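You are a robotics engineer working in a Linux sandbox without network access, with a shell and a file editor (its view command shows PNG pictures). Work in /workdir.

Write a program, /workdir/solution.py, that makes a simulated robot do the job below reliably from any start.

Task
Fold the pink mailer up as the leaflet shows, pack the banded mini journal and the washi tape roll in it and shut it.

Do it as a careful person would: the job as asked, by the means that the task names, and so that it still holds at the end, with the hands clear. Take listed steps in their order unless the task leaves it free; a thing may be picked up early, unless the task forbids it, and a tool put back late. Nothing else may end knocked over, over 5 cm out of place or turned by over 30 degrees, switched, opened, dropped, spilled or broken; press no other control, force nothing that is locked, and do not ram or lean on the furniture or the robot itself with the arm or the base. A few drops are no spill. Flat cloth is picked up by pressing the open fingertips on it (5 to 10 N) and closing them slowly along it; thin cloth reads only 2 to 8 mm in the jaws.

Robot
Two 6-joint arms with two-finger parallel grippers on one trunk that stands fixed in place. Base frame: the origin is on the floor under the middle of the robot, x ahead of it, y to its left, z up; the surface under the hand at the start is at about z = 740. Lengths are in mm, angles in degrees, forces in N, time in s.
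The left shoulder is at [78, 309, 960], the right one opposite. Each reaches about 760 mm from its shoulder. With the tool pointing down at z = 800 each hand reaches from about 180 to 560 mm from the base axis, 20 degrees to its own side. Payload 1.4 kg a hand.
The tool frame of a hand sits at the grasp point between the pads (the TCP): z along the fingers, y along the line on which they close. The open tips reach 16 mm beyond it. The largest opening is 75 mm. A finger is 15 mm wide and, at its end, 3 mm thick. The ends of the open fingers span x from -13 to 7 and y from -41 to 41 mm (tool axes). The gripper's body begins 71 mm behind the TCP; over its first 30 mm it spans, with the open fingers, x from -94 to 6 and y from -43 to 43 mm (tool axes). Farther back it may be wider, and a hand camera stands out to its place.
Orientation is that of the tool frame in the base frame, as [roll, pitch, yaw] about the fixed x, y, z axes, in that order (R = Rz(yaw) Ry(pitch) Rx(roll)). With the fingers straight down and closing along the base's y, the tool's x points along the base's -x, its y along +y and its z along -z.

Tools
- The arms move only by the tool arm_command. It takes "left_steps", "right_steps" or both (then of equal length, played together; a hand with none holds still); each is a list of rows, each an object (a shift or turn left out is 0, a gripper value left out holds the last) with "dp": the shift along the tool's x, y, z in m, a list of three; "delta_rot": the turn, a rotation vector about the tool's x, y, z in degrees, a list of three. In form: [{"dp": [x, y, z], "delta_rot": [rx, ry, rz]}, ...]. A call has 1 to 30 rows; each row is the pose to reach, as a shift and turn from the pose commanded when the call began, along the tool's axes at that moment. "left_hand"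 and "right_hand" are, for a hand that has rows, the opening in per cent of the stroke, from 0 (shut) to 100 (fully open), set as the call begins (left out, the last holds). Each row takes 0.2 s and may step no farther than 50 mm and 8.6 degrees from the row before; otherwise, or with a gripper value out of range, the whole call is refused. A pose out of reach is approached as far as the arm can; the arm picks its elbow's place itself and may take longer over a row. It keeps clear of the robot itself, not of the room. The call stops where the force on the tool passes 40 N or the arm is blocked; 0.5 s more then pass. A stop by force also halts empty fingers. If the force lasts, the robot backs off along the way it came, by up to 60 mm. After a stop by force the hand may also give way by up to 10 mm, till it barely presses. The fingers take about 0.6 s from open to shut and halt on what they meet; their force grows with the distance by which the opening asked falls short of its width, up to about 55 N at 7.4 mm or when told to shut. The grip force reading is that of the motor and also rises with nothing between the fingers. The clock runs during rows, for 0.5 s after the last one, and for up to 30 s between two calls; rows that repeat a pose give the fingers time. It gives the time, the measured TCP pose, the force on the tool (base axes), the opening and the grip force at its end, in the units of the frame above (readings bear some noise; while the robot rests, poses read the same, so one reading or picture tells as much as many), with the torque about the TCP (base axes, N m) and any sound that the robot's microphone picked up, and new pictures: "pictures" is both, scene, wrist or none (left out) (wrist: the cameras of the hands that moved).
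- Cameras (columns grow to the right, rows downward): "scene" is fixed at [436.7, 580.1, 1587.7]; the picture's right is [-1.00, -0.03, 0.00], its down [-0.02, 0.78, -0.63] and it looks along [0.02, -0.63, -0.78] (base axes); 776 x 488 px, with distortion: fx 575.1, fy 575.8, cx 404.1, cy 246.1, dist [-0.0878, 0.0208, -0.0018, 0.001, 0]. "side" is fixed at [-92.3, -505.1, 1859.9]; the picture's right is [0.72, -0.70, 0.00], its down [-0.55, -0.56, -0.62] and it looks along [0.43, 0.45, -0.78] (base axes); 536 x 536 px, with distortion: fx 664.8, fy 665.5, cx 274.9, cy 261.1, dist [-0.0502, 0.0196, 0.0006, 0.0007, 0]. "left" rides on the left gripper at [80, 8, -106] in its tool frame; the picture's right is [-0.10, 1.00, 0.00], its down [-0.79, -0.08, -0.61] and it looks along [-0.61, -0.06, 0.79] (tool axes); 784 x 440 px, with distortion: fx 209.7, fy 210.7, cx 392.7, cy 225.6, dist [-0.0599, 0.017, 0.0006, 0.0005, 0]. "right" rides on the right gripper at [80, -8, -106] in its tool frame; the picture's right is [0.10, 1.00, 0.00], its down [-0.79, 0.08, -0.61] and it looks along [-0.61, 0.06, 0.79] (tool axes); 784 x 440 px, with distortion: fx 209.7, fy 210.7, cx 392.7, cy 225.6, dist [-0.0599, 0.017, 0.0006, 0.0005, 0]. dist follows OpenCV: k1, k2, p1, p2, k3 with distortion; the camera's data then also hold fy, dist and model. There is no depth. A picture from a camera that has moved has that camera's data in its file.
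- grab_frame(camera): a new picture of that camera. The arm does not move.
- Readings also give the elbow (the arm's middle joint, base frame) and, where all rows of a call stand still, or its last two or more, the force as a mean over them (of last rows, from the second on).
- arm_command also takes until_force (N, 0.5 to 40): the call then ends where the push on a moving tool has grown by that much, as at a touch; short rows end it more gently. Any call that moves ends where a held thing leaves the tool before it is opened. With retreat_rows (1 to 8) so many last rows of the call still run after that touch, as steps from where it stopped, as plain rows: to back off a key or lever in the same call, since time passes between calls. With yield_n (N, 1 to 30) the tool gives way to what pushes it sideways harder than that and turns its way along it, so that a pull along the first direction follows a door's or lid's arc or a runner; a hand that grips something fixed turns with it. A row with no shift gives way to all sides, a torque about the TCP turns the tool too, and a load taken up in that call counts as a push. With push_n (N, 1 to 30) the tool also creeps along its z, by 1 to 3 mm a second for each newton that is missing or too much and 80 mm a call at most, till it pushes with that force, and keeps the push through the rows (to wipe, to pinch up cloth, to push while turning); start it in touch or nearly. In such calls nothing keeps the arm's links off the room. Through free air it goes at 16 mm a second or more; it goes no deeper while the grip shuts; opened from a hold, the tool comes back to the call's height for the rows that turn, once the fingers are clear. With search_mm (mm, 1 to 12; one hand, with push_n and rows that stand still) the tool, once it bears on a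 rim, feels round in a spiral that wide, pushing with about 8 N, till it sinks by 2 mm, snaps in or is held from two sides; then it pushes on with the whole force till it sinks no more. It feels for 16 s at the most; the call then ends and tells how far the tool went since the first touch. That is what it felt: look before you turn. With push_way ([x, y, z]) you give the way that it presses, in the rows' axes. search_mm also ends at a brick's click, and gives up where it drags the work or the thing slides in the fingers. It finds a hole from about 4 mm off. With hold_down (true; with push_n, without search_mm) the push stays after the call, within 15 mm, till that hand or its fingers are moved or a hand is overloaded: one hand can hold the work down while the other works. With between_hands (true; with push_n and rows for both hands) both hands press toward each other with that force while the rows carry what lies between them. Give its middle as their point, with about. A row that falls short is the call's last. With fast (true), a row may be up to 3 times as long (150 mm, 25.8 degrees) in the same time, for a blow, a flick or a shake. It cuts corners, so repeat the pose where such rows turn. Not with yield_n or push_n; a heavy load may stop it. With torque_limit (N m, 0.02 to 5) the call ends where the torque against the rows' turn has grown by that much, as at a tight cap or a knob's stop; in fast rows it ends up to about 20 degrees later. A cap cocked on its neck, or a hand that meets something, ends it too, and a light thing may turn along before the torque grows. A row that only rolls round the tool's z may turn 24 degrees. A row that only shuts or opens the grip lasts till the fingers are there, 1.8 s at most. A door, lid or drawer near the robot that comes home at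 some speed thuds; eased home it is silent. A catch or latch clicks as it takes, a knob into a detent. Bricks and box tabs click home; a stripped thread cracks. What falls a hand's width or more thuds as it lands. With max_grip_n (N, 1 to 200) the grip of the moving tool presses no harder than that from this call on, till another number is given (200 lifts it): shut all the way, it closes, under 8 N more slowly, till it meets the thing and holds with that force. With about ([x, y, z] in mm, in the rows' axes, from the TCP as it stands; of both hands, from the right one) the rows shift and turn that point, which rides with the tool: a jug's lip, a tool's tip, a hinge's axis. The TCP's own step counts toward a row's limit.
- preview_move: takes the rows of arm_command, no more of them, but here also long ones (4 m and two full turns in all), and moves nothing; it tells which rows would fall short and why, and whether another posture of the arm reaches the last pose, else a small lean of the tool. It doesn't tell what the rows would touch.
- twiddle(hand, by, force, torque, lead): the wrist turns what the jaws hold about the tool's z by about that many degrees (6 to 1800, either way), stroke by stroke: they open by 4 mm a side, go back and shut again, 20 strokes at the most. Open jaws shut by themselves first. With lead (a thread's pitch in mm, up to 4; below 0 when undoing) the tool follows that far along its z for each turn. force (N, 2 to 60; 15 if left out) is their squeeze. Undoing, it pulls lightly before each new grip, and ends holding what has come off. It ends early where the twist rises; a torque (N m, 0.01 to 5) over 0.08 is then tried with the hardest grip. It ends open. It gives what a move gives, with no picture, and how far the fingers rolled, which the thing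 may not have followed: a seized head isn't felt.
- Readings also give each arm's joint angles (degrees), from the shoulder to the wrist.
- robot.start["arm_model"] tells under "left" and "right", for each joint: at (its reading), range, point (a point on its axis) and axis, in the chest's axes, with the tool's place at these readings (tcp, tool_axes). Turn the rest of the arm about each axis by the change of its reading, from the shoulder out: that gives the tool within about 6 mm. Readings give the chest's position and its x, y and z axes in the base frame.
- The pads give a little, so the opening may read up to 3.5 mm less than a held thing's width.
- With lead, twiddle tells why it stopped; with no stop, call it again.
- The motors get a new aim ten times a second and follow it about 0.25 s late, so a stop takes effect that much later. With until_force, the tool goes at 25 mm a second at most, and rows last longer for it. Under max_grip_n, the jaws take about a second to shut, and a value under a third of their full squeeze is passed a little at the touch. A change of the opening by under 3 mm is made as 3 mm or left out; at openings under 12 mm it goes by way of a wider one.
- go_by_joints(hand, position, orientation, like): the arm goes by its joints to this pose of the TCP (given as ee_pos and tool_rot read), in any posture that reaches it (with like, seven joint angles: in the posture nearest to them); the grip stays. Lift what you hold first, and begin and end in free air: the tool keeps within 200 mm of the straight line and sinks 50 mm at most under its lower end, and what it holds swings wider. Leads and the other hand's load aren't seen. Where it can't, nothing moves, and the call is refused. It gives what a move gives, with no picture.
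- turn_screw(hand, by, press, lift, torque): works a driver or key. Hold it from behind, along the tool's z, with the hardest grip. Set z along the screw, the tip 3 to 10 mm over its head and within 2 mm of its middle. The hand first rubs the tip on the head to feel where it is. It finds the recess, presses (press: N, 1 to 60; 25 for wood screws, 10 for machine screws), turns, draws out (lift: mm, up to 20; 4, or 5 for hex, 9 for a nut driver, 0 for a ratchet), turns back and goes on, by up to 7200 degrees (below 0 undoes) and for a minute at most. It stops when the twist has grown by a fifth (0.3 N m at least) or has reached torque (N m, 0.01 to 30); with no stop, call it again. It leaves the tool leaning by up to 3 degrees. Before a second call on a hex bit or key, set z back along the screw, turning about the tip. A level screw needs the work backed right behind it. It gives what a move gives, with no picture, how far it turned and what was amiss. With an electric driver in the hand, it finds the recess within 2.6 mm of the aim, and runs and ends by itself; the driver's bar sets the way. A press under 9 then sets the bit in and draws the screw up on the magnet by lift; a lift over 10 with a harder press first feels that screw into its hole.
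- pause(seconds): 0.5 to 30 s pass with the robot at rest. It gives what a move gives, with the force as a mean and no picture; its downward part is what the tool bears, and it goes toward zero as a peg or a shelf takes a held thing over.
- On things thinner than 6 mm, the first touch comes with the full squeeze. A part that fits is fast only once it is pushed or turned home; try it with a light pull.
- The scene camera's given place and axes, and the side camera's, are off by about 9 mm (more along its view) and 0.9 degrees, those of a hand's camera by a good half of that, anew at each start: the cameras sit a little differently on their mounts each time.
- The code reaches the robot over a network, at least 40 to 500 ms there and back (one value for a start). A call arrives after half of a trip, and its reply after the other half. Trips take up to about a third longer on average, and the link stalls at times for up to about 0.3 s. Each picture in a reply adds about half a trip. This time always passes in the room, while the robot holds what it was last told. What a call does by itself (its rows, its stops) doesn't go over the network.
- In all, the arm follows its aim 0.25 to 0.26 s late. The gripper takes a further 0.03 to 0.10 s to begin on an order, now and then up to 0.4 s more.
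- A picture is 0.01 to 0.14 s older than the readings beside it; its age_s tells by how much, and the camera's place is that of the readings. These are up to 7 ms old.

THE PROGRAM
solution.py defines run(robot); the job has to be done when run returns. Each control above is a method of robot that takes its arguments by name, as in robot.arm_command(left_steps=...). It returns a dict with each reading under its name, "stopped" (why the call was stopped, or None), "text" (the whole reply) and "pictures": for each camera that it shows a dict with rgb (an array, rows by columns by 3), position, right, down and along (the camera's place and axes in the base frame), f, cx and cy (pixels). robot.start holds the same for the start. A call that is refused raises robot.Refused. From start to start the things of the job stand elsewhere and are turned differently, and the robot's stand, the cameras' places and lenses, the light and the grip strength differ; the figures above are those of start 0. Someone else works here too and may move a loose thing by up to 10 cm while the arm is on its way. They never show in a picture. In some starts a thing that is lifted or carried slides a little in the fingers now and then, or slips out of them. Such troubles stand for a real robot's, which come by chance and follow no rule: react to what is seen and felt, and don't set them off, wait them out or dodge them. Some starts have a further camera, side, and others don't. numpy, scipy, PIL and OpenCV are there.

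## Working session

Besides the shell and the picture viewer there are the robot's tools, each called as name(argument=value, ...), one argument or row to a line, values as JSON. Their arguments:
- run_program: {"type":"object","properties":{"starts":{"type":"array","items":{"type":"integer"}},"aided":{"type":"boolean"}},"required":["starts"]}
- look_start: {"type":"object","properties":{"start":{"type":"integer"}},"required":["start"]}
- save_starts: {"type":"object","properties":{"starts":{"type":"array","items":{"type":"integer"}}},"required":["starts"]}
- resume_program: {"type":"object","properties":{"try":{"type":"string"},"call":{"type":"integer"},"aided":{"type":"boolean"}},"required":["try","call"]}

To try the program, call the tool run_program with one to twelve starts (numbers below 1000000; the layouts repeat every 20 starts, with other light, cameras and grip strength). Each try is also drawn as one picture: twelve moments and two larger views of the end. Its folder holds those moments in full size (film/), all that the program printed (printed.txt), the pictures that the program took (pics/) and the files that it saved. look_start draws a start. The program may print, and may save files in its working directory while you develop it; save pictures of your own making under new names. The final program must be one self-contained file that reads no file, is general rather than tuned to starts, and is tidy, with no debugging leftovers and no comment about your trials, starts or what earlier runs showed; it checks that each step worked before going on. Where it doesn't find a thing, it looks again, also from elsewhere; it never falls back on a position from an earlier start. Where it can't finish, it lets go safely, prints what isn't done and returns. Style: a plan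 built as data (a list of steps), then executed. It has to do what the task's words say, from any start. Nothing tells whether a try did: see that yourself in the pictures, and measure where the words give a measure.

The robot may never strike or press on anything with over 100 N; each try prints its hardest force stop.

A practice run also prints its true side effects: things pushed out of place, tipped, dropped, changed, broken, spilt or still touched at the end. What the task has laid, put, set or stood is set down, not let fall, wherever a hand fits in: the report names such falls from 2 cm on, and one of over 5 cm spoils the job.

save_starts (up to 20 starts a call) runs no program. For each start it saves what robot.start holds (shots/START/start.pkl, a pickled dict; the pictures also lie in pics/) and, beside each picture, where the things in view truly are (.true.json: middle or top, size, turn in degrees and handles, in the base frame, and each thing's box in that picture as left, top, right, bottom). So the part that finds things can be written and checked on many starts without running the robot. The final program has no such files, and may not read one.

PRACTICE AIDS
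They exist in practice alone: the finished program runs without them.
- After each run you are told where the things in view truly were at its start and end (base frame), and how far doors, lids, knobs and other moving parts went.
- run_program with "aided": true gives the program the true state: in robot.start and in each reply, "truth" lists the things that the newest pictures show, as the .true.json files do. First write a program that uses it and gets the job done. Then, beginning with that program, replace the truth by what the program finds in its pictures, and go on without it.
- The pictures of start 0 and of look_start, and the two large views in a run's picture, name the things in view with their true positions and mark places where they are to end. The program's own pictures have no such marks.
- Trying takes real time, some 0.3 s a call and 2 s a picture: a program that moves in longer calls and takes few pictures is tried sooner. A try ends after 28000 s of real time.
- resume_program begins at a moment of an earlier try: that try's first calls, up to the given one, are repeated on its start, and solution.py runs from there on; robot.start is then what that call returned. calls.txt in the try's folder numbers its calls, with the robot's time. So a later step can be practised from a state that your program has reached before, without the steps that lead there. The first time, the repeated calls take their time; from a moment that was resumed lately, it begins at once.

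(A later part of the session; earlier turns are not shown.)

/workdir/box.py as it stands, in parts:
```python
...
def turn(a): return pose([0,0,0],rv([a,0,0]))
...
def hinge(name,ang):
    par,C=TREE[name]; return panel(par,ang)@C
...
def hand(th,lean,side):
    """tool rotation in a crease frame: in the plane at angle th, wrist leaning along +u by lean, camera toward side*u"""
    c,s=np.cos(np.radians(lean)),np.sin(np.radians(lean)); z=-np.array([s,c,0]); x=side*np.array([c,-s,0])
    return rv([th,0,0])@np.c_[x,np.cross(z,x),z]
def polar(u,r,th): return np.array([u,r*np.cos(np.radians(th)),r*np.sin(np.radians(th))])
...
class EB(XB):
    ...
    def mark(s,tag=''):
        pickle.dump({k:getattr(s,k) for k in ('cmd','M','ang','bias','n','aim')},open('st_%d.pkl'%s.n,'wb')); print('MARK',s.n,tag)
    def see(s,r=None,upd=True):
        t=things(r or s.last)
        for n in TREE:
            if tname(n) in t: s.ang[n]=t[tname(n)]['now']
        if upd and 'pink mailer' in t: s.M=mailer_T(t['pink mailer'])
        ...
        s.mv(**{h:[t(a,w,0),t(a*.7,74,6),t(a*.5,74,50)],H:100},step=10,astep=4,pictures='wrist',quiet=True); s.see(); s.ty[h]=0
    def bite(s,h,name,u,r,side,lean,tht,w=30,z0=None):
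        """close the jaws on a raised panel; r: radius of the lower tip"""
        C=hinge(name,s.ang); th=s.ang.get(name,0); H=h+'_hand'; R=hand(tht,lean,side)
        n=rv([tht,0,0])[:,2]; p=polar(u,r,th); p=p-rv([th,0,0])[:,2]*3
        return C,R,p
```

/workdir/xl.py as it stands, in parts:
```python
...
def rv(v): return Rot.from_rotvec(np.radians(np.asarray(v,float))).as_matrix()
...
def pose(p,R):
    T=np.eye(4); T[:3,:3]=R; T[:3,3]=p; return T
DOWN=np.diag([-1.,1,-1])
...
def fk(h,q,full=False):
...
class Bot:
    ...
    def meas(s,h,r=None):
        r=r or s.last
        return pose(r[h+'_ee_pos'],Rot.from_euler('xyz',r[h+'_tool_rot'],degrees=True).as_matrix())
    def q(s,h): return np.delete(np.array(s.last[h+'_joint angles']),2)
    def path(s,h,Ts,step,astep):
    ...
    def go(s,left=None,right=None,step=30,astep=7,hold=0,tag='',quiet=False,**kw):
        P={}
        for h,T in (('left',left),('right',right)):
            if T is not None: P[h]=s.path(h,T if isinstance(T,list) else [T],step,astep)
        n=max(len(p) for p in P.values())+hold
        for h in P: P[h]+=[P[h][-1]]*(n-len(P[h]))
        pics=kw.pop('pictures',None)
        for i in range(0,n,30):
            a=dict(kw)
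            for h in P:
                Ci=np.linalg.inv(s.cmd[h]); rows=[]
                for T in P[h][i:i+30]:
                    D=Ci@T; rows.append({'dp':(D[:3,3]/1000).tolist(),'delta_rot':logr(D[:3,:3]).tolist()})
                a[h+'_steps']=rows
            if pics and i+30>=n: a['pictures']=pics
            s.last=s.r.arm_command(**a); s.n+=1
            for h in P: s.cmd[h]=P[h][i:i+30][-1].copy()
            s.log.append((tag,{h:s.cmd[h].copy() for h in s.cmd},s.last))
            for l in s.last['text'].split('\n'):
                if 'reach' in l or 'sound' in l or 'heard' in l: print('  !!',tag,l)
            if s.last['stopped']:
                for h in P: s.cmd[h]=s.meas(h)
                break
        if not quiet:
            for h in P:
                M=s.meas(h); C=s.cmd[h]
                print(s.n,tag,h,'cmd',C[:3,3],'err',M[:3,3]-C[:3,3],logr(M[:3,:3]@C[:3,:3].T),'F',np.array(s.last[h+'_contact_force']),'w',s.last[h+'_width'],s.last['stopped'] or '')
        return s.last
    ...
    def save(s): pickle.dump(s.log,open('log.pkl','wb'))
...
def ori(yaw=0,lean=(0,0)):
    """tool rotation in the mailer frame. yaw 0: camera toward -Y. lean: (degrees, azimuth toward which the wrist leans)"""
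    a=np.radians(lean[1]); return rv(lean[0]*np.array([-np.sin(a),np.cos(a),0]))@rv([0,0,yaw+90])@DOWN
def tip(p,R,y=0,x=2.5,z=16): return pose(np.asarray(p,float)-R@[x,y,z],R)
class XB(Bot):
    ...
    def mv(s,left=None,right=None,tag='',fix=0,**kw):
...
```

resume_program(
  try="018_start0",
  call=6,
  aided=true,
)

```text
start 0: the program ran to its end; ended at 69 s after 21 calls; force stops 0; side effects: none; picture: runs/026_start0/film.png
truly, at the start (base frame, mm): pink mailer middle [390.0, 70.0, 741.0], turned -108.0 degrees; banded mini journal middle [508.0, -229.0, 752.0], turned -5.0 degrees; pink mailer inside top [394.0, 69.0, 743.0], turned -108.0 degrees; washi tape roll middle [495.0, -323.0, 752.0], turned 171.0 degrees; order board middle [503.0, -269.0, 742.0], turned -9.0 degrees; pink mailer right inner wall middle [333.0, -102.0, 741.0], turned to -0.0 degrees (shut 90.0, open 0.0); pink mailer right wall top middle [343.0, -72.0, 741.0], turned to -0.0 degrees (shut 90.0, open 0.0); pink mailer right back ear middle [431.0, -57.0, 741.0], turned to 0.0 degrees (shut 90.0, open 0.0); pink mailer right outer wall middle [353.0, -42.0, 741.0], turned to -0.0 degrees (shut 90.0, open 0.0); pink mailer right lid wing middle [511.0, -73.0, 741.0], turned to 0.0 degrees (shut 90.0, open 0.0); pink mailer right front ear middle [281.0, -7.0, 741.0], turned to -0.0 degrees (shut 90.0, open 0.0); pink mailer left front ear middle [349.0, 197.0, 741.0], turned to -0.0 degrees (shut 90.0, open 0.0); pink mailer back wall middle [467.0, 45.0, 741.0], turned to -0.0 degrees (shut 90.0, open 0.0); pink mailer left inner wall middle [447.0, 242.0, 741.0], turned to -0.0 degrees (shut 90.0, open 0.0); pink mailer lid middle [542.0,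 20.0, 741.0], turned to -0.0 degrees (shut 90.0, open 0.0); pink mailer left wall top middle [437.0, 212.0, 741.0], turned to -0.0 degrees (shut 90.0, open 0.0)
truly, at the end (base frame, mm): pink mailer middle [291.0, 181.0, 742.0], turned -110.0 degrees; banded mini journal middle [508.0, -229.0, 752.0], turned -5.0 degrees; pink mailer inside top [295.0, 179.0, 743.0], turned -110.0 degrees; washi tape roll middle [495.0, -323.0, 752.0], turned 171.0 degrees; pink mailer left back ear middle [402.0, 255.0, 748.0], turned to 0.1 degrees (shut 90.0, open 0.0); pink mailer left lid wing middle [473.0, 219.0, 766.0], turned to 0.3 degrees (shut 90.0, open 0.0); pink mailer left outer wall middle [332.0, 291.0, 742.0], turned to 0.1 degrees (shut 90.0, open 0.0); pink mailer back wall middle [366.0, 153.0, 748.0], turned to 13.5 degrees (shut 90.0, open 0.0); pink mailer left wall top middle [343.0, 321.0, 742.0], turned to 0.9 degrees (shut 90.0, open 0.0); pink mailer lid middle [439.0, 127.0, 766.0], turned to -1.2 degrees (shut 90.0, open 0.0); pink mailer left inner wall middle [354.0, 351.0, 742.0], turned to 0.5 degrees (shut 90.0, open 0.0); pink mailer tuck flap middle [508.0, 101.0, 782.0], turned to -0.1 degrees (shut 90.0, open 0.0); pink mailer left front ear middle [254.0, 309.0, 742.0], turned to 0.5 degrees (shut 90.0, open 0.0); pink mailer front wall middle [216.0, 208.0, 742.0], turned to 1.1 degrees (shut 90.0, open 0.0); pink mailer right lid wing middle [405.0, 35.0, 766.0], turned to 0.2 degrees (shut 90.0, open 0.0); pink mailer right back ear middle [328.0, 53.0, 748.0], turned to 0.1 degrees (shut 90.0, open 0.0)
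truly, parts that move: pink mailer right inner wall turns from 90 (shut) to 0 (open) degrees: -0 at the start, -0 to -0 on the way, -0 at the end; pink mailer right wall top turns from 90 (shut) to 0 (open) degrees: -0 at the start, -0 to -0 on the way, -0 at the end; pink mailer right back ear turns from 90 (shut) to 0 (open) degrees: 0 at the start, 0 to 0.1 on the way, 0.1 at the end; pink mailer right outer wall turns from 90 (shut) to 0 (open) degrees: -0 at the start, -0 to -0 on the way, 0 at the end; pink mailer right lid wing turns from 90 (shut) to 0 (open) degrees: 0 at the start, 0 to 0.3 on the way, 0.2 at the end; pink mailer right front ear turns from 90 (shut) to 0 (open) degrees: -0 at the start, -0 to -0 on the way, 0 at the end; pink mailer left front ear turns from 90 (shut) to 0 (open) degrees: -0 at the start, -0 to 0.5 on the way, 0.5 at the end; pink mailer back wall turns from 90 (shut) to 0 (open) degrees: -0 at the start, -0 to 39.6 on the way, 13.5 at the end
  a -2.0 cop 0.40  w 62.3 cop 1.41 gf 14.8
12 back a10 l err [ 1.6  3.2 -5.3] F [-1.2  2.7 19. ] w 55.4  
      bw=13 lbe=7 box [-0.4  1.9] yaw -0 z 742 tilt 0
13 back a20 l err [ 2.6  4.9 -4.7] F [-0.2  3.5 17. ] w 55.1  
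      bw=24 lbe=9 box [-0.4  1.9] yaw -0 z 742 tilt 0
14 back a33 l err [ 1.  12.8  5.2] F [-0.7  1.6 -0.5] w 50.5 stopped in row 6 (left hand): the arm was blocked; the commanded pose is now the measured one 
      bw=10 box [-3.9 -0.9] yaw -6 z 750 tilt 9
      bw=10 box [-2.3 -7.7] yaw -4 z 742 tilt 0
MARK 15 r1
  a -2.0 cop -0.88  a -1.2 cop -0.79  a -0.4 cop -0.68  a 0.3 cop -0.06  w 69.6 cop 1.11 gf 5.3
24 back a10 l err [ 7.7 -1.5 -7.3] F [ 0.8  5.2 19. ] w 51.3  
      bw=18 lbe=-1 box [-1.3 -2.5] yaw -1 z 742 tilt 0
25 back a20 l err [ 7.4 -1.3 -4.9] F [-1.7  7.6 13.4] w 51.0  
      bw=28 lbe=-2 box [ -0.9 -10.7] yaw -2 z 741 tilt 0
26 back a36 l err [4.6 4.1 6.1] F [-1.1 -0.3  0.9] w 51.0 stopped in row 6 (left hand): the arm was blocked; the commanded pose is now the measured one 
      bw=39 fw=2 lbe=-1 box [ -4.1 -13.8] yaw -2 z 744 tilt 3
      bw=13 fw=1 l=-1 box [ -6.  -24.8] yaw -3 z 742 tilt 0
MARK 27 r2
```

```bash
cd /workdir; python3 - <<'EOF'
s=open('box.py').read()
s=s[:s.index("    def bite(s,h,name")]
s+='''    def bite(s,h,name,u,re,side,lean,tht,depth=20,w0=None,pics='wrist'):
        """close the jaws on a raised panel whose edge is re from the crease; returns the tool pose in the crease frame"""
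        C=hinge(name,s.ang); th=s.ang.get(name,0); H=h+'_hand'; R=hand(tht,lean,side); m=np.radians(max(0,tht-th))
        d=polar(0,1,tht); n=polar(0,1,tht+90); E=polar(u,re,th); floor=(np.linalg.inv(C)@[C[0,3],C[1,3],2.0,1])[2]
        l=min(depth,(E[2]-floor)/d[2]-1.5); wl=l*np.tan(m)+3/np.cos(m); w0=w0 or min(74,wl+20)
        l=min(l,(E[2]-floor-(w0-wl)/2*n[2])/d[2]); wl=l*np.tan(m)+3/np.cos(m)
        P=E-d*l+n*(wl/2-1); T=tip(P,R,x=7); print('  bite l %.1f wl %.1f w0 %.1f'%(l,wl,w0))
        back=lambda k: C@T@pose([0,0,-k],np.eye(3))
        s.mv(**{h:back(l+45),H:w0/.75},quiet=True); s.mv(**{h:back(l+12)},fix=1,quiet=True,step=15)
        s.mv(**{h:back(0)},step=4,tag='in',pictures=pics)
        s.mv(**{h:back(0),H:0},max_grip_n=200,hold=5,tag='shut',pictures=pics)
        return T
    def swing(s,h,name,T,a0,a1,N=5,pics='wrist',astep=4):
        C=hinge(name,s.ang); s.mv(**{h:[(C@turn(a)@T,[0,0,-N]) for a in np.linspace(a0,a1,2+int(abs(a1-a0)/10))]},astep=astep,tag='swing %d'%a1,pictures=pics)
    def let_go(s,h,name,T,a,w=50,up=45,pics='wrist'):
        P=hinge(name,s.ang)@turn(a)@T; s.mv(**{h:[P,P,P@pose([0,0,-up],np.eye(3))],h+'_hand':w/.75},step=10,tag='free',pictures=pics); s.see()
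'''
open('box.py','w').write(s)
EOF
cat > e10.py <<'EOF'
def run(robot):
    b=EB(robot,('026_start0',27))
    T=b.bite('left','back',-112,51.6,1,-20,64)
    b.swing('left','back',T,0,20)
    b.swing('left','back',T,20,45)
    b.swing('left','back',T,45,60)
    b.swing('left','back',T,60,20,N=3)
    b.let_go('left','back',T,20)
    b.mark('r2')
    b.save()
EOF
cat xl.py box.py e10.py > solution.py
```

```text
(no output)
```

resume_program(
  try="026_start0",
  call=21,
  aided=true,
)

```text
start 0: the program ran to its end; ended at 54 s after 0 calls; force stops 0; side effects: mailer left side is still touched; mailer left dust is still touched; picture: runs/027_start0/film.png
truly, at the start (base frame, mm): pink mailer middle [390.0, 70.0, 741.0], turned -108.0 degrees; banded mini journal middle [508.0, -229.0, 752.0], turned -5.0 degrees; pink mailer inside top [394.0, 69.0, 743.0], turned -108.0 degrees; washi tape roll middle [495.0, -323.0, 752.0], turned 171.0 degrees; order board middle [503.0, -269.0, 742.0], turned -9.0 degrees; pink mailer right inner wall middle [333.0, -102.0, 741.0], turned to -0.0 degrees (shut 90.0, open 0.0); pink mailer right wall top middle [343.0, -72.0, 741.0], turned to -0.0 degrees (shut 90.0, open 0.0); pink mailer right back ear middle [431.0, -57.0, 741.0], turned to 0.0 degrees (shut 90.0, open 0.0); pink mailer right outer wall middle [353.0, -42.0, 741.0], turned to -0.0 degrees (shut 90.0, open 0.0); pink mailer right lid wing middle [511.0, -73.0, 741.0], turned to 0.0 degrees (shut 90.0, open 0.0); pink mailer right front ear middle [281.0, -7.0, 741.0], turned to -0.0 degrees (shut 90.0, open 0.0); pink mailer left front ear middle [349.0, 197.0, 741.0], turned to -0.0 degrees (shut 90.0, open 0.0);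 pink mailer back wall middle [467.0, 45.0, 741.0], turned to -0.0 degrees (shut 90.0, open 0.0); pink mailer left inner wall middle [447.0, 242.0, 741.0], turned to -0.0 degrees (shut 90.0, open 0.0); pink mailer lid middle [542.0, 20.0, 741.0], turned to -0.0 degrees (shut 90.0, open 0.0); pink mailer left wall top middle [437.0, 212.0, 741.0], turned to -0.0 degrees (shut 90.0, open 0.0)
truly, at the end (base frame, mm): pink mailer middle [313.0, 168.0, 743.0], turned -107.0 degrees; banded mini journal middle [508.0, -229.0, 752.0], turned -5.0 degrees; pink mailer inside top [317.0, 167.0, 744.0], turned -107.0 degrees; washi tape roll middle [495.0, -323.0, 752.0], turned 171.0 degrees; pink mailer left back ear middle [420.0, 248.0, 746.0], turned to -0.1 degrees (shut 90.0, open 0.0); pink mailer left outer wall middle [347.0, 280.0, 743.0], turned to 0.0 degrees (shut 90.0, open 0.0); pink mailer left lid wing middle [493.0, 216.0, 757.0], turned to 0.1 degrees (shut 90.0, open 0.0); pink mailer back wall middle [390.0, 145.0, 746.0], turned to 10.0 degrees (shut 90.0, open 0.0); pink mailer left wall top middle [356.0, 311.0, 743.0], turned to 0.3 degrees (shut 90.0, open 0.0); pink mailer left inner wall middle [365.0, 341.0, 743.0], turned to 0.2 degrees (shut 90.0, open 0.0); pink mailer lid middle [465.0, 122.0, 757.0], turned to -0.3 degrees (shut 90.0, open 0.0); pink mailer left front ear middle [269.0, 293.0, 745.0], turned to 0.5 degrees (shut 90.0, open 0.0); pink mailer front wall middle [237.0, 191.0, 745.0], turned to 0.6 degrees (shut 90.0, open 0.0); pink mailer tuck flap middle [536.0, 101.0, 768.0], turned to -0.1 degrees (shut 90.0, open 0.0); pink mailer right back ear middle [358.0, 42.0, 746.0], turned to 0.1 degrees (shut 90.0, open 0.0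); pink mailer right lid wing middle [437.0, 28.0, 758.0], turned to 0.2 degrees (shut 90.0, open 0.0)
truly, parts that move: pink mailer right inner wall turns from 90 (shut) to 0 (open) degrees: -0 at the start, -0 to -0 on the way, -0 at the end; pink mailer right wall top turns from 90 (shut) to 0 (open) degrees: -0 at the start, -0 to -0 on the way, -0 at the end; pink mailer right back ear turns from 90 (shut) to 0 (open) degrees: 0 at the start, 0 to 0.1 on the way, 0.1 at the end; pink mailer right outer wall turns from 90 (shut) to 0 (open) degrees: -0 at the start, -0 to -0 on the way, 0 at the end; pink mailer right lid wing turns from 90 (shut) to 0 (open) degrees: 0 at the start, 0 to 0.3 on the way, 0.2 at the end; pink mailer right front ear turns from 90 (shut) to 0 (open) degrees: -0 at the start, -0 to -0 on the way, 0 at the end; pink mailer left front ear turns from 90 (shut) to 0 (open) degrees: -0 at the start, -0 to 0.5 on the way, 0.5 at the end; pink mailer back wall turns from 90 (shut) to 0 (open) degrees: -0 at the start, -0 to 24 on the way, 10 at the end
  bite l 7.5 wl 13.8 w0 37.9
UNREACH left [-142.   120.3   64.6] [-5.3 75.6 33.6 88.  82.3 67.3] 56.88561400737439 14.27378418655447
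```

```bash
cd /workdir
cat > feas2.py <<'EOF'
from xl import *
exec(open('box.py').read())
def solve(h,T):
    s=1 if h=='left' else -1; R=T[...,:3,:3]; W=T[...,:3,3]+R@[-44,0,-166.3]-[60,300*s,960]
    f=np.arctan2(W[...,1],W[...,0]); c,n=np.cos(f)[...,None],np.sin(f)[...,None]; Q=R@DOWN
    a=c*Q[...,0,:]+n*Q[...,1,:]; b=-n*Q[...,0,:]+c*Q[...,1,:]; z=Q[...,2,:]
    p=np.arctan2(a[...,2],z[...,2]); r=-np.arcsin(np.clip(b[...,2],-1,1)); y=np.arctan2(b[...,0],b[...,1])
    X=np.hypot(W[...,0],W[...,1])-20+74*np.sin(p); Z=W[...,2]+74*np.cos(p); D=np.hypot(X,Z); L1,L2=264,np.hypot(245,60)
    e=np.arccos(np.clip((D*D-L1*L1-L2*L2)/(2*L1*L2),-1,1)); q2=np.arctan2(X,Z)-np.arctan2(L2*np.sin(e),L1+L2*np.cos(e)); q3=e+np.arctan2(60,245)
    q=np.degrees(np.stack([-s*f,q2,q3,p-q2-q3+np.pi,s*r+np.pi/2,s*y],-1))
    return q,L1+L2-D
HP=np.array([(x,y,-71,0) for x in (-94,6) for y in (-43,43)]+[(x,y,-101,0) for x in (-94,6) for y in (-43,43)]+[(85,0,-118,18),(-44,0,-166,45),(-100,0,-40,25),(0,0,0,20)],float)
def margins(h,T):
    q,reach=solve(h,T); m=np.minimum(q-QLO,QHI-q); P=np.einsum('...ij,kj->...ki',T[...,:3,:3],HP[:,:3])+T[...,None,:3,3]
    d=np.linalg.norm(np.maximum(0,np.maximum([-100,-400,805]-P,P-[160,400,890])),axis=-1)-HP[:,3]
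    return np.concatenate([m,reach[...,None]/2,d.min(-1)[...,None]/3],-1)
def Mat(x,y,yaw): return pose([x,y,740],rv([0,0,yaw]))
def scan(name,jobs,xs=(260,290,320,350,380,410),ys=(100,160,220),yaws=(-105,-90,-75,-60,-45)):
    print(name,'x=',xs)
    for yaw in yaws:
        row=[]
        for y in ys:
            o=[]
            for x in xs:
                b=(99,'')
                for h,Ts in jobs:
                    m=margins(h,Mat(x,y,yaw)@np.array(Ts)).min(0); k=m.argmin()
                    if m[k]<b[0]: b=(m[k],('123456rg' if h=='left' else 'ABCDEFRG')[k])
                o.append('%3d%s'%(max(-99,b[0]),b[1]) if b[0]>-10 else '   '+b[1])
            row.append('y%d'%y+''.join(o))
        print('  %4d'%yaw,' |'.join(row))
EOF
cat > t2.py <<'EOF'
from feas2 import *
q=np.array([20,40,80,50,70,30.]); print(solve('left',fk('left',q)),solve('right',fk('right',q)))
def rat(name,u,side,lean,roll=25): return [hinge(name,{})@tip([u,-12,1+dz],hand(90+a,lean*side,side),side*37,x=7) for a in (0,roll) for dz in (0,40)]
def bit(name,u,side,lean,ths,r=38): return [hinge(name,{})@tip(polar(u,r+k,t),hand(t,lean,side),x=7) for t,k in [(ths[0],45)]+[(t,0) for t in ths]]
scan('back ratchet L',[('left',rat('back',-98,1,20))])
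scan('back bite L 60-110',[('left',bit('back',-112,1,-20,(60,85,110)))])
scan('back bite L 70-140',[('left',bit('back',-112,1,-20,(70,105,140)))])
scan('front L cam left 55-140',[('left',rat('front',30,1,20)+bit('front',30,1,25,(55,90,140)))])
scan('front R cam right 55-140',[('right',rat('front',-50,-1,25)+bit('front',-50,-1,-32,(55,90,140)))])
EOF
python3 t2.py
```

```text
(array([20., 40., 80., 50., 70., 30.]), np.float64(83.82484294591353)) (array([20., 40., 80., 50., 70., 30.]), np.float64(83.82484294591353))
back ratchet L x= (260, 290, 320, 350, 380, 410)
  -105 y100 146 176 196 226 236 256 |y160 203 273 306 316 326 336 |y220 173 243 323 393 416 394
   -90 y100 -46  06  26  56  76  86 |y160 116 136 156 166 176 186 |y220 143 203 273 286 286 286
   -75 y100   6   6   6   6   6 -96 |y160 -86 -56 -36 -16  06  16 |y220 113 126 126 126 126 126
   -60 y100   6   6   6   6   6   6 |y160   6   6   6   6   6   6 |y220 -86 -76 -66 -66 -66 -56
   -45 y100   6   6   6   6   6   6 |y160   6   6   6   6   6   6 |y220   6   6   6   6   6   6
back bite L 60-110 x= (260, 290, 320, 350, 380, 410)
  -105 y100  34 -34   4   4   4   r |y160  24 -54   4   4   4   r |y220  04 -84   4   4   r   r
   -90 y100 143 104  44 -34   4   4 |y160 114  64  04 -74   4   4 |y220  74  14 -54   4   4   4
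   -75 y100  0g  63 133 134  84  14 |y160  0g  7g 124  84  24 -54 |y220  2g  9g  64  14 -54   4
   -60 y100   3 -76 -56 -46 -46 -36 |y160 -73 -4g  1g  93 116 106 |y220 -4g -4g  1g  9g 104  54
   -45 y100   6   6   6   6   6   6 |y160   2   3 -96   6   6   6 |y220 -73 -63 -4g -2g  5g  46
back bite L 70-140 x= (260, 290, 320, 350, 380, 410)
  -105 y100  4g 123  64 -14   4   4 |y160  4g 104  44 -44   4   4 |y220  4g  64  04 -94   4   r
   -90 y100   4 -94  33 103  84  04 |y160   g -3g  6g 104  34 -64 |y220 -4g  3g 104  44 -24   4
   -75 y100   2   4   4   4 -14  84 |y160   4   4   4 -54  54 123 |y220   g   g   g -1g  8g  64
   -60 y100   6   4   4   4   4 -36 |y160   2   2   2   4   4 -84 |y220   g   4   4   4   4  04
   -45 y100   6   6   6   6   6   6 |y160   g   6   6   4   6   6 |y220   g   2   2   2   4   4
front L cam left 55-140 x= (260, 290, 320, 350, 380, 410)
  -105 y100   3 -8g -8g   4   4   4 |y160   2   3 -8g   4   4   4 |y220   6   6   6   4   4   4
   -90 y100 -8g -8g -6g -2g   4   4 |y160   3   3 -83 -33   4   4 |y220   2   2   3 -73   4   4
   -75 y100 -8g -8g -6g -4g  0g -14 |y160 -8g -8g -6g -4g  0g -44 |y220   3   3   3 -63 -13 -94
   -60 y100 -8g -6g -6g -6g -2g  7g |y160 -8g -6g -6g -6g -2g  7g |y220 -8g -6g -6g -6g -2g  64
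   -45 y100 -6g -6g -6g -6g -5g  4g |y160 -6g -6g -6g -6g -5g  4g |y220 -6g -6g -6g -6g -5g  4g
front R cam right 55-140 x= (260, 290, 320, 350, 380, 410)
  -105 y100 -8G -6G -6G -4G -2G  5G |y160 -8G -6G -6G -4G -2G -3R |y220 -8G -6G -6G -4G -5R   R
   -90 y100 -8G -8G -6G -3G   D   R |y160 -8G -8G -6G   R   R   R |y220 -8G -8G   R   R   R   R
   -75 y100 -8G   D   D   R   R   R |y160   D   R   R   R   R   R |y220   R   R   R   R   R   R
   -60 y100   D   D   R   R   R   R |y160   R   R   R   R   R   R |y220   R   R   R   R   R   R
   -45 y100   D   R   R   R   R   R |y160   R   R   R   R   R   R |y220   R   R   R   R   R   R
```

```bash
cd /workdir; cat > t2.py <<'EOF'
from feas2 import *
def rat(name,u,side,lean,roll=25): return [hinge(name,{})@tip([u,-12,1+dz],hand(90+a,lean*side,side),side*37,x=7) for a in (0,roll) for dz in (0,40)]
def bit(name,u,side,lean,ths,r=38): return [hinge(name,{})@tip(polar(u,r+k,t),hand(t,lean,side),x=7) for t,k in [(ths[0],45)]+[(t,0) for t in ths]]
def psh(name,u,side,lean,L): return [hinge(name,{})@tip(p,hand(t,lean*side,side),x=7) for p,t in L]
A=dict(xs=(320,350,380,410),yaws=(-105,-90,-75,-60),ys=(50,110,170,230))
scan('back bite L 80-140',[('left',bit('back',-112,1,-20,(80,105,140)))],**A)
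scan('front L rat+push',[('left',rat('front',50,1,20)+psh('front',50,1,25,[([50,55,1],75),([50,0,50],90),([50,-35,30],100)]))],**A)
def hold(g): return [tip([45*g,-10,z],ori(45*g,(35,-90+45*g)),x=7) for z in (2,80)]
scan('holders',[('left',hold(-1)),('right',hold(1))],**A)
def side(g):
    n='left' if g<0 else 'right'; s=-g*-1
    return rat(n+' inner',25*g,g,20)+psh(n+' outer',8*g,g,40,[([8*g,120,1],65),([8*g,40,70],65),([8*g,-20,60],65),([8*g,0,20],90)])
print((hinge('right outer',{})@tip([0,0,0],hand(90,40,1)))[:3,:3])
scan('side L',[('left',side(-1))],**A); scan('side R',[('right',side(1))],**A)
def ear(g,az=0): return [tip([x*g,y,z],rv([0,0,az*g])@ori(-90*g,(35,90-90*g)),x=7) for x,y,z in ((120,70,30),(120,70,80),(58,25,30),(120,-70,30),(58,-25,30))]
scan('ear L',[('left',ear(-1))],**A); scan('ear R',[('right',ear(1))],**A)
EOF
python3 t2.py
```

```text
back bite L 80-140 x= (320, 350, 380, 410)
  -105 y50 163 194 124  14 |y110 193 174 104  04 |y170 194 134  64 -44 |y230 144  84  04   4
   -90 y50 -24  94 163 233 |y110  43 103 163 194 |y170  6g 153 204 154 |y230 12g 194 144  84
   -75 y50   4 -94  24  66 |y110   4   4 -14  94 |y170   4 -1g  63 123 |y230 -7g  0g  9g 183
   -60 y50   6   6   6   6 |y110   4   4   4 -24 |y170   2   4   4 -84 |y230   4   4 -84  24
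front L rat+push x= (320, 350, 380, 410)
  -105 y50  0g  3g 13g 154 |y110  0g  3g 13g 154 |y170  0g  3g 13g 144 |y230   6 -76 -46 -26
   -90 y50 -4g  0g  9g 18g |y110 -4g  0g  9g 18g |y170 -4g  0g  9g 163 |y230 -4g  0g  9g 173
   -75 y50 -6g -2g  4g 13g |y110 -6g -2g  4g 13g |y170 -6g -2g  4g 13g |y230 -73 -2g  4g 113
   -60 y50 -6g -6g  0g 10g |y110 -6g -6g  0g 10g |y170 -6g -6g  0g 10g |y230 -6g -6g  0g 10g
holders x= (320, 350, 380, 410)
  -105 y50  0G  9G 19G 29G |y110  0G  9G 19G 29G |y170  0G  9G 19G 29G |y230  0G  9G 19G 15R
   -90 y50 10g 20g 30g 40g |y110 10g 20g 30g 403 |y170 10g 20g 303 373 |y230 10g 20g 26R 18R
   -75 y50  0g  9g 19g 29g |y110  0g  9g 19g 29g |y170  0g  9g 19g 29g |y230  0g  9g 19g 16R
   -60 y50 -6g  1g 11g 21g |y110 -6g  1g 11g 21g |y170 -6g  1g 11g 21g |y230 -6g  1g 11g  8R
[[ 0.  -1.  -0. ]
 [-0.8 -0.   0.6]
 [-0.6  0.  -0.8]]
side L x= (320, 350, 380, 410)
  -105 y50  5g 15g 25g 35g |y110  5g 15g 25g 35g |y170  5g 15g 25g 323 |y230  5g 15g 25g 333
   -90 y50 -3g  6g 16g 26g |y110 -3g  6g 16g 26g |y170 -3g  6g 16g 26g |y230 -3g  6g 16g 26g
   -75 y50   3 -5g  0g  83 |y110   g -5g  0g  8g |y170 -7g -5g  0g  8g |y230 -6g -5g  1g  9g
   -60 y50   4   3   g -3g |y110   2   4   g -53 |y170   3   g   g -3g |y230 -6g -6g -4g  0g
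side R x= (320, 350, 380, 410)
  -105 y50   G -5G  0G  8G |y110   G -5G  0G  8G |y170   G -5G  0G  5D |y230   G   D   D   D
   -90 y50 -3G  6G 16G 26G |y110 -3G  6G 16G 26G |y170 -3G  6G 16G 17R |y230 -3G  4D -7D -7R
   -75 y50  5G 15G 25G 35G |y110  5G 15G 25G 35G |y170  5G 15G 25G 18R |y230  5G  9R  2R -5R
   -60 y50 17G 27G 37G 47G |y110 17G 27G 37G 37R |y170 17G 27G 24R 15R |y230 15R  8R  0R -7R
ear L x= (320, 350, 380, 410)
  -105 y50 31g 314 254 17r |y110 294 244 184 104 |y170 224 174 104  04 |y230 134  84  04   4
   -90 y50 146 166 176 186 |y110 14g 25g 306 306 |y170 15g 25g 294 244 |y230 15g 234 194 144
   -75 y50   6 -76 -56 -46 |y110 -7g  2g 106 106 |y170 -6g  3g 12g 22g |y230  0g 10g 20g 29g
   -60 y50   6   6   6   6 |y110   6   6   6   6 |y170   g   g -6g  26 |y230 -6g -6g -2g  5g
ear R x= (320, 350, 380, 410)
  -105 y50   F   F   F   F |y110   F   F   F   F |y170   F   F   F   F |y230   F   F   F   F
   -90 y50 -9F -5F -3F  0F |y110   F   F   F -9F |y170   F   F   F   F |y230   F   F   F   F
   -75 y50 13F 16F 18F 16R |y110  3F  6F  9F 10R |y170 -4F -1F  1F  2R |y230   F -7F -5F -9R
   -60 y50 21D  7R -7R   R |y110 13R  0R   R   R |y170  2R   R   R   R |y230   R   R   R   R
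```

```bash
cd /workdir; cat > t3.py <<'EOF'
from feas2 import *
import glob
np.set_printoptions(precision=2)
def grav(h,q):
    T,J,ps=fk(h,q,True); ax=J[3:].T
    ms=[(1.24,(ps[1]+ps[2])/2,1),(0.85,(ps[2]+ps[3])/2,2),(0.46,ps[4],3),(0.35,ps[5],4),(0.6,(T@[-44,0,-90,1])[:3],5)]
    return np.array([sum(np.cross((p-ps[i])/1000,[0,0,-9.81*m])@ax[i] for m,p,l in ms if l>=i) for i in range(6)])
D={'left':[],'right':[]}
for f in sorted(glob.glob('runs/*/log.pkl')):
    L=pickle.load(open(f,'rb'))
    for a,b in zip(L,L[1:]):
        for h in D:
            if h+'_joint angles' not in b[2] or h+'_joint angles' not in a[2] or b[2].get('stopped'): continue
            qa,qb=[np.delete(np.array(x[2][h+'_joint angles']),2) for x in (a,b)]
            if np.abs(b[1][h]-a[1][h]).max()<1e-3 or b[2][h+'_ee_pos'][2]<800 or b[2][h+'_width']<3: continue
            Tm=pose(b[2][h+'_ee_pos'],Rot.from_euler('xyz',b[2][h+'_tool_rot'],degrees=True).as_matrix())
            qc=solve(h,b[1][h])[0]; qm=solve(h,Tm)[0]
            if np.abs(qm-qc).max()<5: D[h].append((qm-qc,qb-qa,grav(h,qb),qb-qm,b[2][h+'_contact_force']))
import matplotlib; matplotlib.use('Agg'); import matplotlib.pyplot as P
f,ax=P.subplots(2,6,figsize=(15,5))
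for i,h in enumerate(D):
    e,dq,g,r,F=[np.array(x) for x in zip(*D[h])]; print(h,len(e),'fk resid',r.mean(0),r.std(0))
    for j in range(6):
        ax[i,j].scatter(np.arcsinh(dq[:,j]*2),e[:,j],c=g[:,j],s=10); ok=abs(dq[:,j])>0.5
        A=np.c_[np.sign(dq[:,j]),g[:,j],np.ones(len(e))][ok]; x=np.linalg.lstsq(A,e[ok,j],rcond=None)[0]; print('  J%d'%(j+1),x,'res',(A@x-e[ok,j]).std().round(2),'raw',e[:,j].std().round(2))
P.tight_layout(); P.savefig('v/m.png',dpi=80)
EOF
python3 t3.py
```

```text
Traceback (most recent call last):
  File "/workdir/t3.py", line 19, in <module>
    import matplotlib; matplotlib.use('Agg'); import matplotlib.pyplot as P
    ^^^^^^^^^^^^^^^^^
ModuleNotFoundError: No module named 'matplotlib'
```

```bash
cd /workdir; python3 - <<'EOF'
s=open('t3.py').read()
s=s.replace("import matplotlib; matplotlib.use('Agg'); import matplotlib.pyplot as P\nf,ax=P.subplots(2,6,figsize=(15,5))","im=np.full((400,1200,3),255,np.uint8)")
s=s.replace("ax[i,j].scatter(np.arcsinh(dq[:,j]*2),e[:,j],c=g[:,j],s=10);","cv2.line(im,(200*j+100,200*i+10),(200*j+100,200*i+190),(200,200,200)); cv2.line(im,(200*j+10,200*i+100),(200*j+190,200*i+100),(200,200,200)); [cv2.circle(im,(int(200*j+100+17*np.arcsinh(x*2)),int(200*i+100-50*y)),2,(200,0,0),-1) for x,y in zip(dq[:,j],e[:,j])];")
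s=s.replace("P.tight_layout(); P.savefig('v/m.png',dpi=80)","cv2.imwrite('v/m.png',im)")
open('t3.py','w').write(s)
EOF
python3 t3.py
```

```text
left 51 fk resid [-0.01  0.01 -0.    0.01 -0.01  0.  ] [0.04 0.04 0.05 0.06 0.04 0.05]
  J1 [-0.15  0.    0.07] res 0.23 raw 0.34
  J2 [-0.09 -0.19  2.27] res 0.8 raw 0.88
  J3 [-0.2   0.85 -3.13] res 0.41 raw 0.55
  J4 [ 0.05 -0.79  0.14] res 0.89 raw 0.9
  J5 [-0.02  0.83  0.84] res 0.34 raw 0.43
  J6 [ 0.06 -0.   -0.1 ] res 0.59 raw 0.57
right 41 fk resid [-0.   -0.    0.01 -0.   -0.01 -0.  ] [0.03 0.04 0.06 0.07 0.05 0.04]
  J1 [-0.33  0.   -0.43] res 0.56 raw 0.63
  J2 [-0.37  0.67 -7.41] res 1.25 raw 1.44
  J3 [ 0.08 -0.78  2.9 ] res 1.02 raw 1.04
  J4 [ 0.71  4.16 -1.19] res 1.39 raw 2.27
  J5 [-0.34  1.45 -0.88] res 0.96 raw 1.01
  J6 [-0.22  0.    0.13] res 0.15 raw 0.26
```

View /workdir/v/m.png

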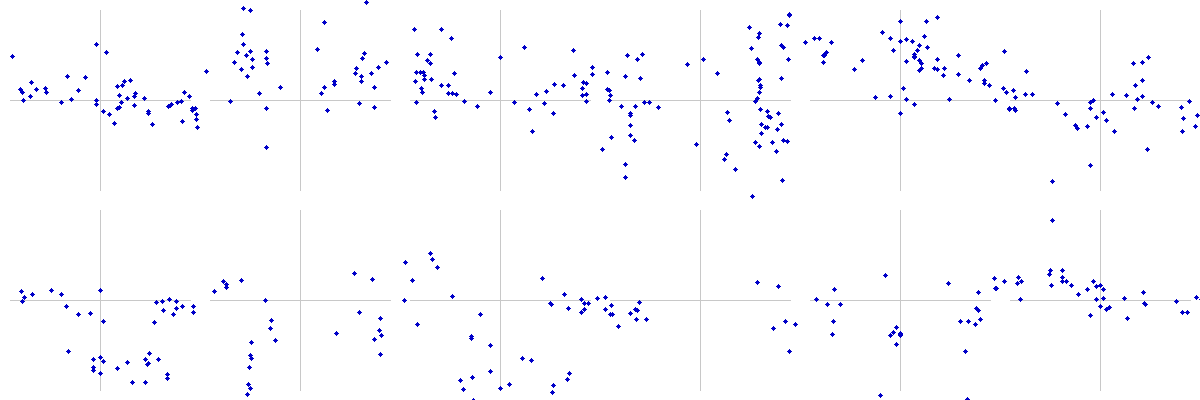

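```bash
cd /workdir; cat e8.py; cat runs/018_start0/printed.txt | cut -c1-200 | head -30
```

```text
def run(robot):
    b=Bot(robot,'down')
    def pv(h,Ts):
        Ci=np.linalg.inv(b.cmd[h]); rows=[{'dp':((Ci@T)[:3,3]/1000).tolist(),'delta_rot':logr((Ci@T)[:3,:3]).tolist()} for T in Ts]
        return robot.preview_move(**{h+'_steps':rows})
    R=DOWN
    r=pv('left',[pose([300,100,800],R),pose([60,100,800],R)]); print(r)
    for name,R in (('cam in',DOWN),('cam left',rv([0,0,-90])@DOWN)):
      for y in (0,300):
        for z in (680,760,800,850,900,950):
            r=pv('left',[pose([330,y,z],R),pose([40,y,z],R)]); print(name,y,z,[v for k,v in r.items() if 'text'==k][0][:200].replace('\n',' | '))
4 press l err [-1.1 -0.8 -2.6] F [ 0.3 -0.1  7.8] w 74.8  
5 drag l err [-0.7 -1.8 -1.5] F [2.6 4.  6.1] w 74.8  
      box [-67.8 -95.6] yaw 5 z 742 tilt 0
[320. 164. 740.]
MARK 6 dragged
13 back a33 l err [ -1.9 -29.8  -9.7] F [-1.5 -1.2  5. ] w 0.0 stopped in row 2 (left hand): the force on the tool passed its limit at 46 N (the readings are from after the stop); the commanded pose i
      box [ 0.4 -1.9] yaw 1 z 741 tilt 0
      box [  4.  -21.7] yaw 4 z 742 tilt 0
22 back a33 l err [  0.4 -24.9  -3.8] F [ 0.6 -1.1  1.4] w 0.0 stopped in row 18 (left hand): the force on the tool passed its limit at 50 N (the readings are from after the stop); the commanded pose 
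      box [ 0.2 -1. ] yaw 1 z 742 tilt 0
      box [  0.5 -22.2] yaw 4 z 742 tilt 0
  !! back a18 left hand out of reach, approached as far as the arm can: row 10 (row 10: the arm would meet the robot's body; short by 5.0 mm and 1.0 degrees)
  !! back a33 left hand out of reach, approached as far as the arm can: row 2 (row 2: the arm would meet the robot's body; short by 3.0 mm and 2.0 degrees)
31 back a33 l err [ -0.5 -23.4 -12.3] F [-1.1  0.2  4.6] w 0.0 stopped in row 3 (left hand): the force on the tool passed its limit at 46 N (the readings are from after the stop); the commanded pose i
      box [ 0.3 -4. ] yaw 2 z 742 tilt 0
      box [  1.1 -24. ] yaw 5 z 742 tilt 0
MARK 33 ratchet
```

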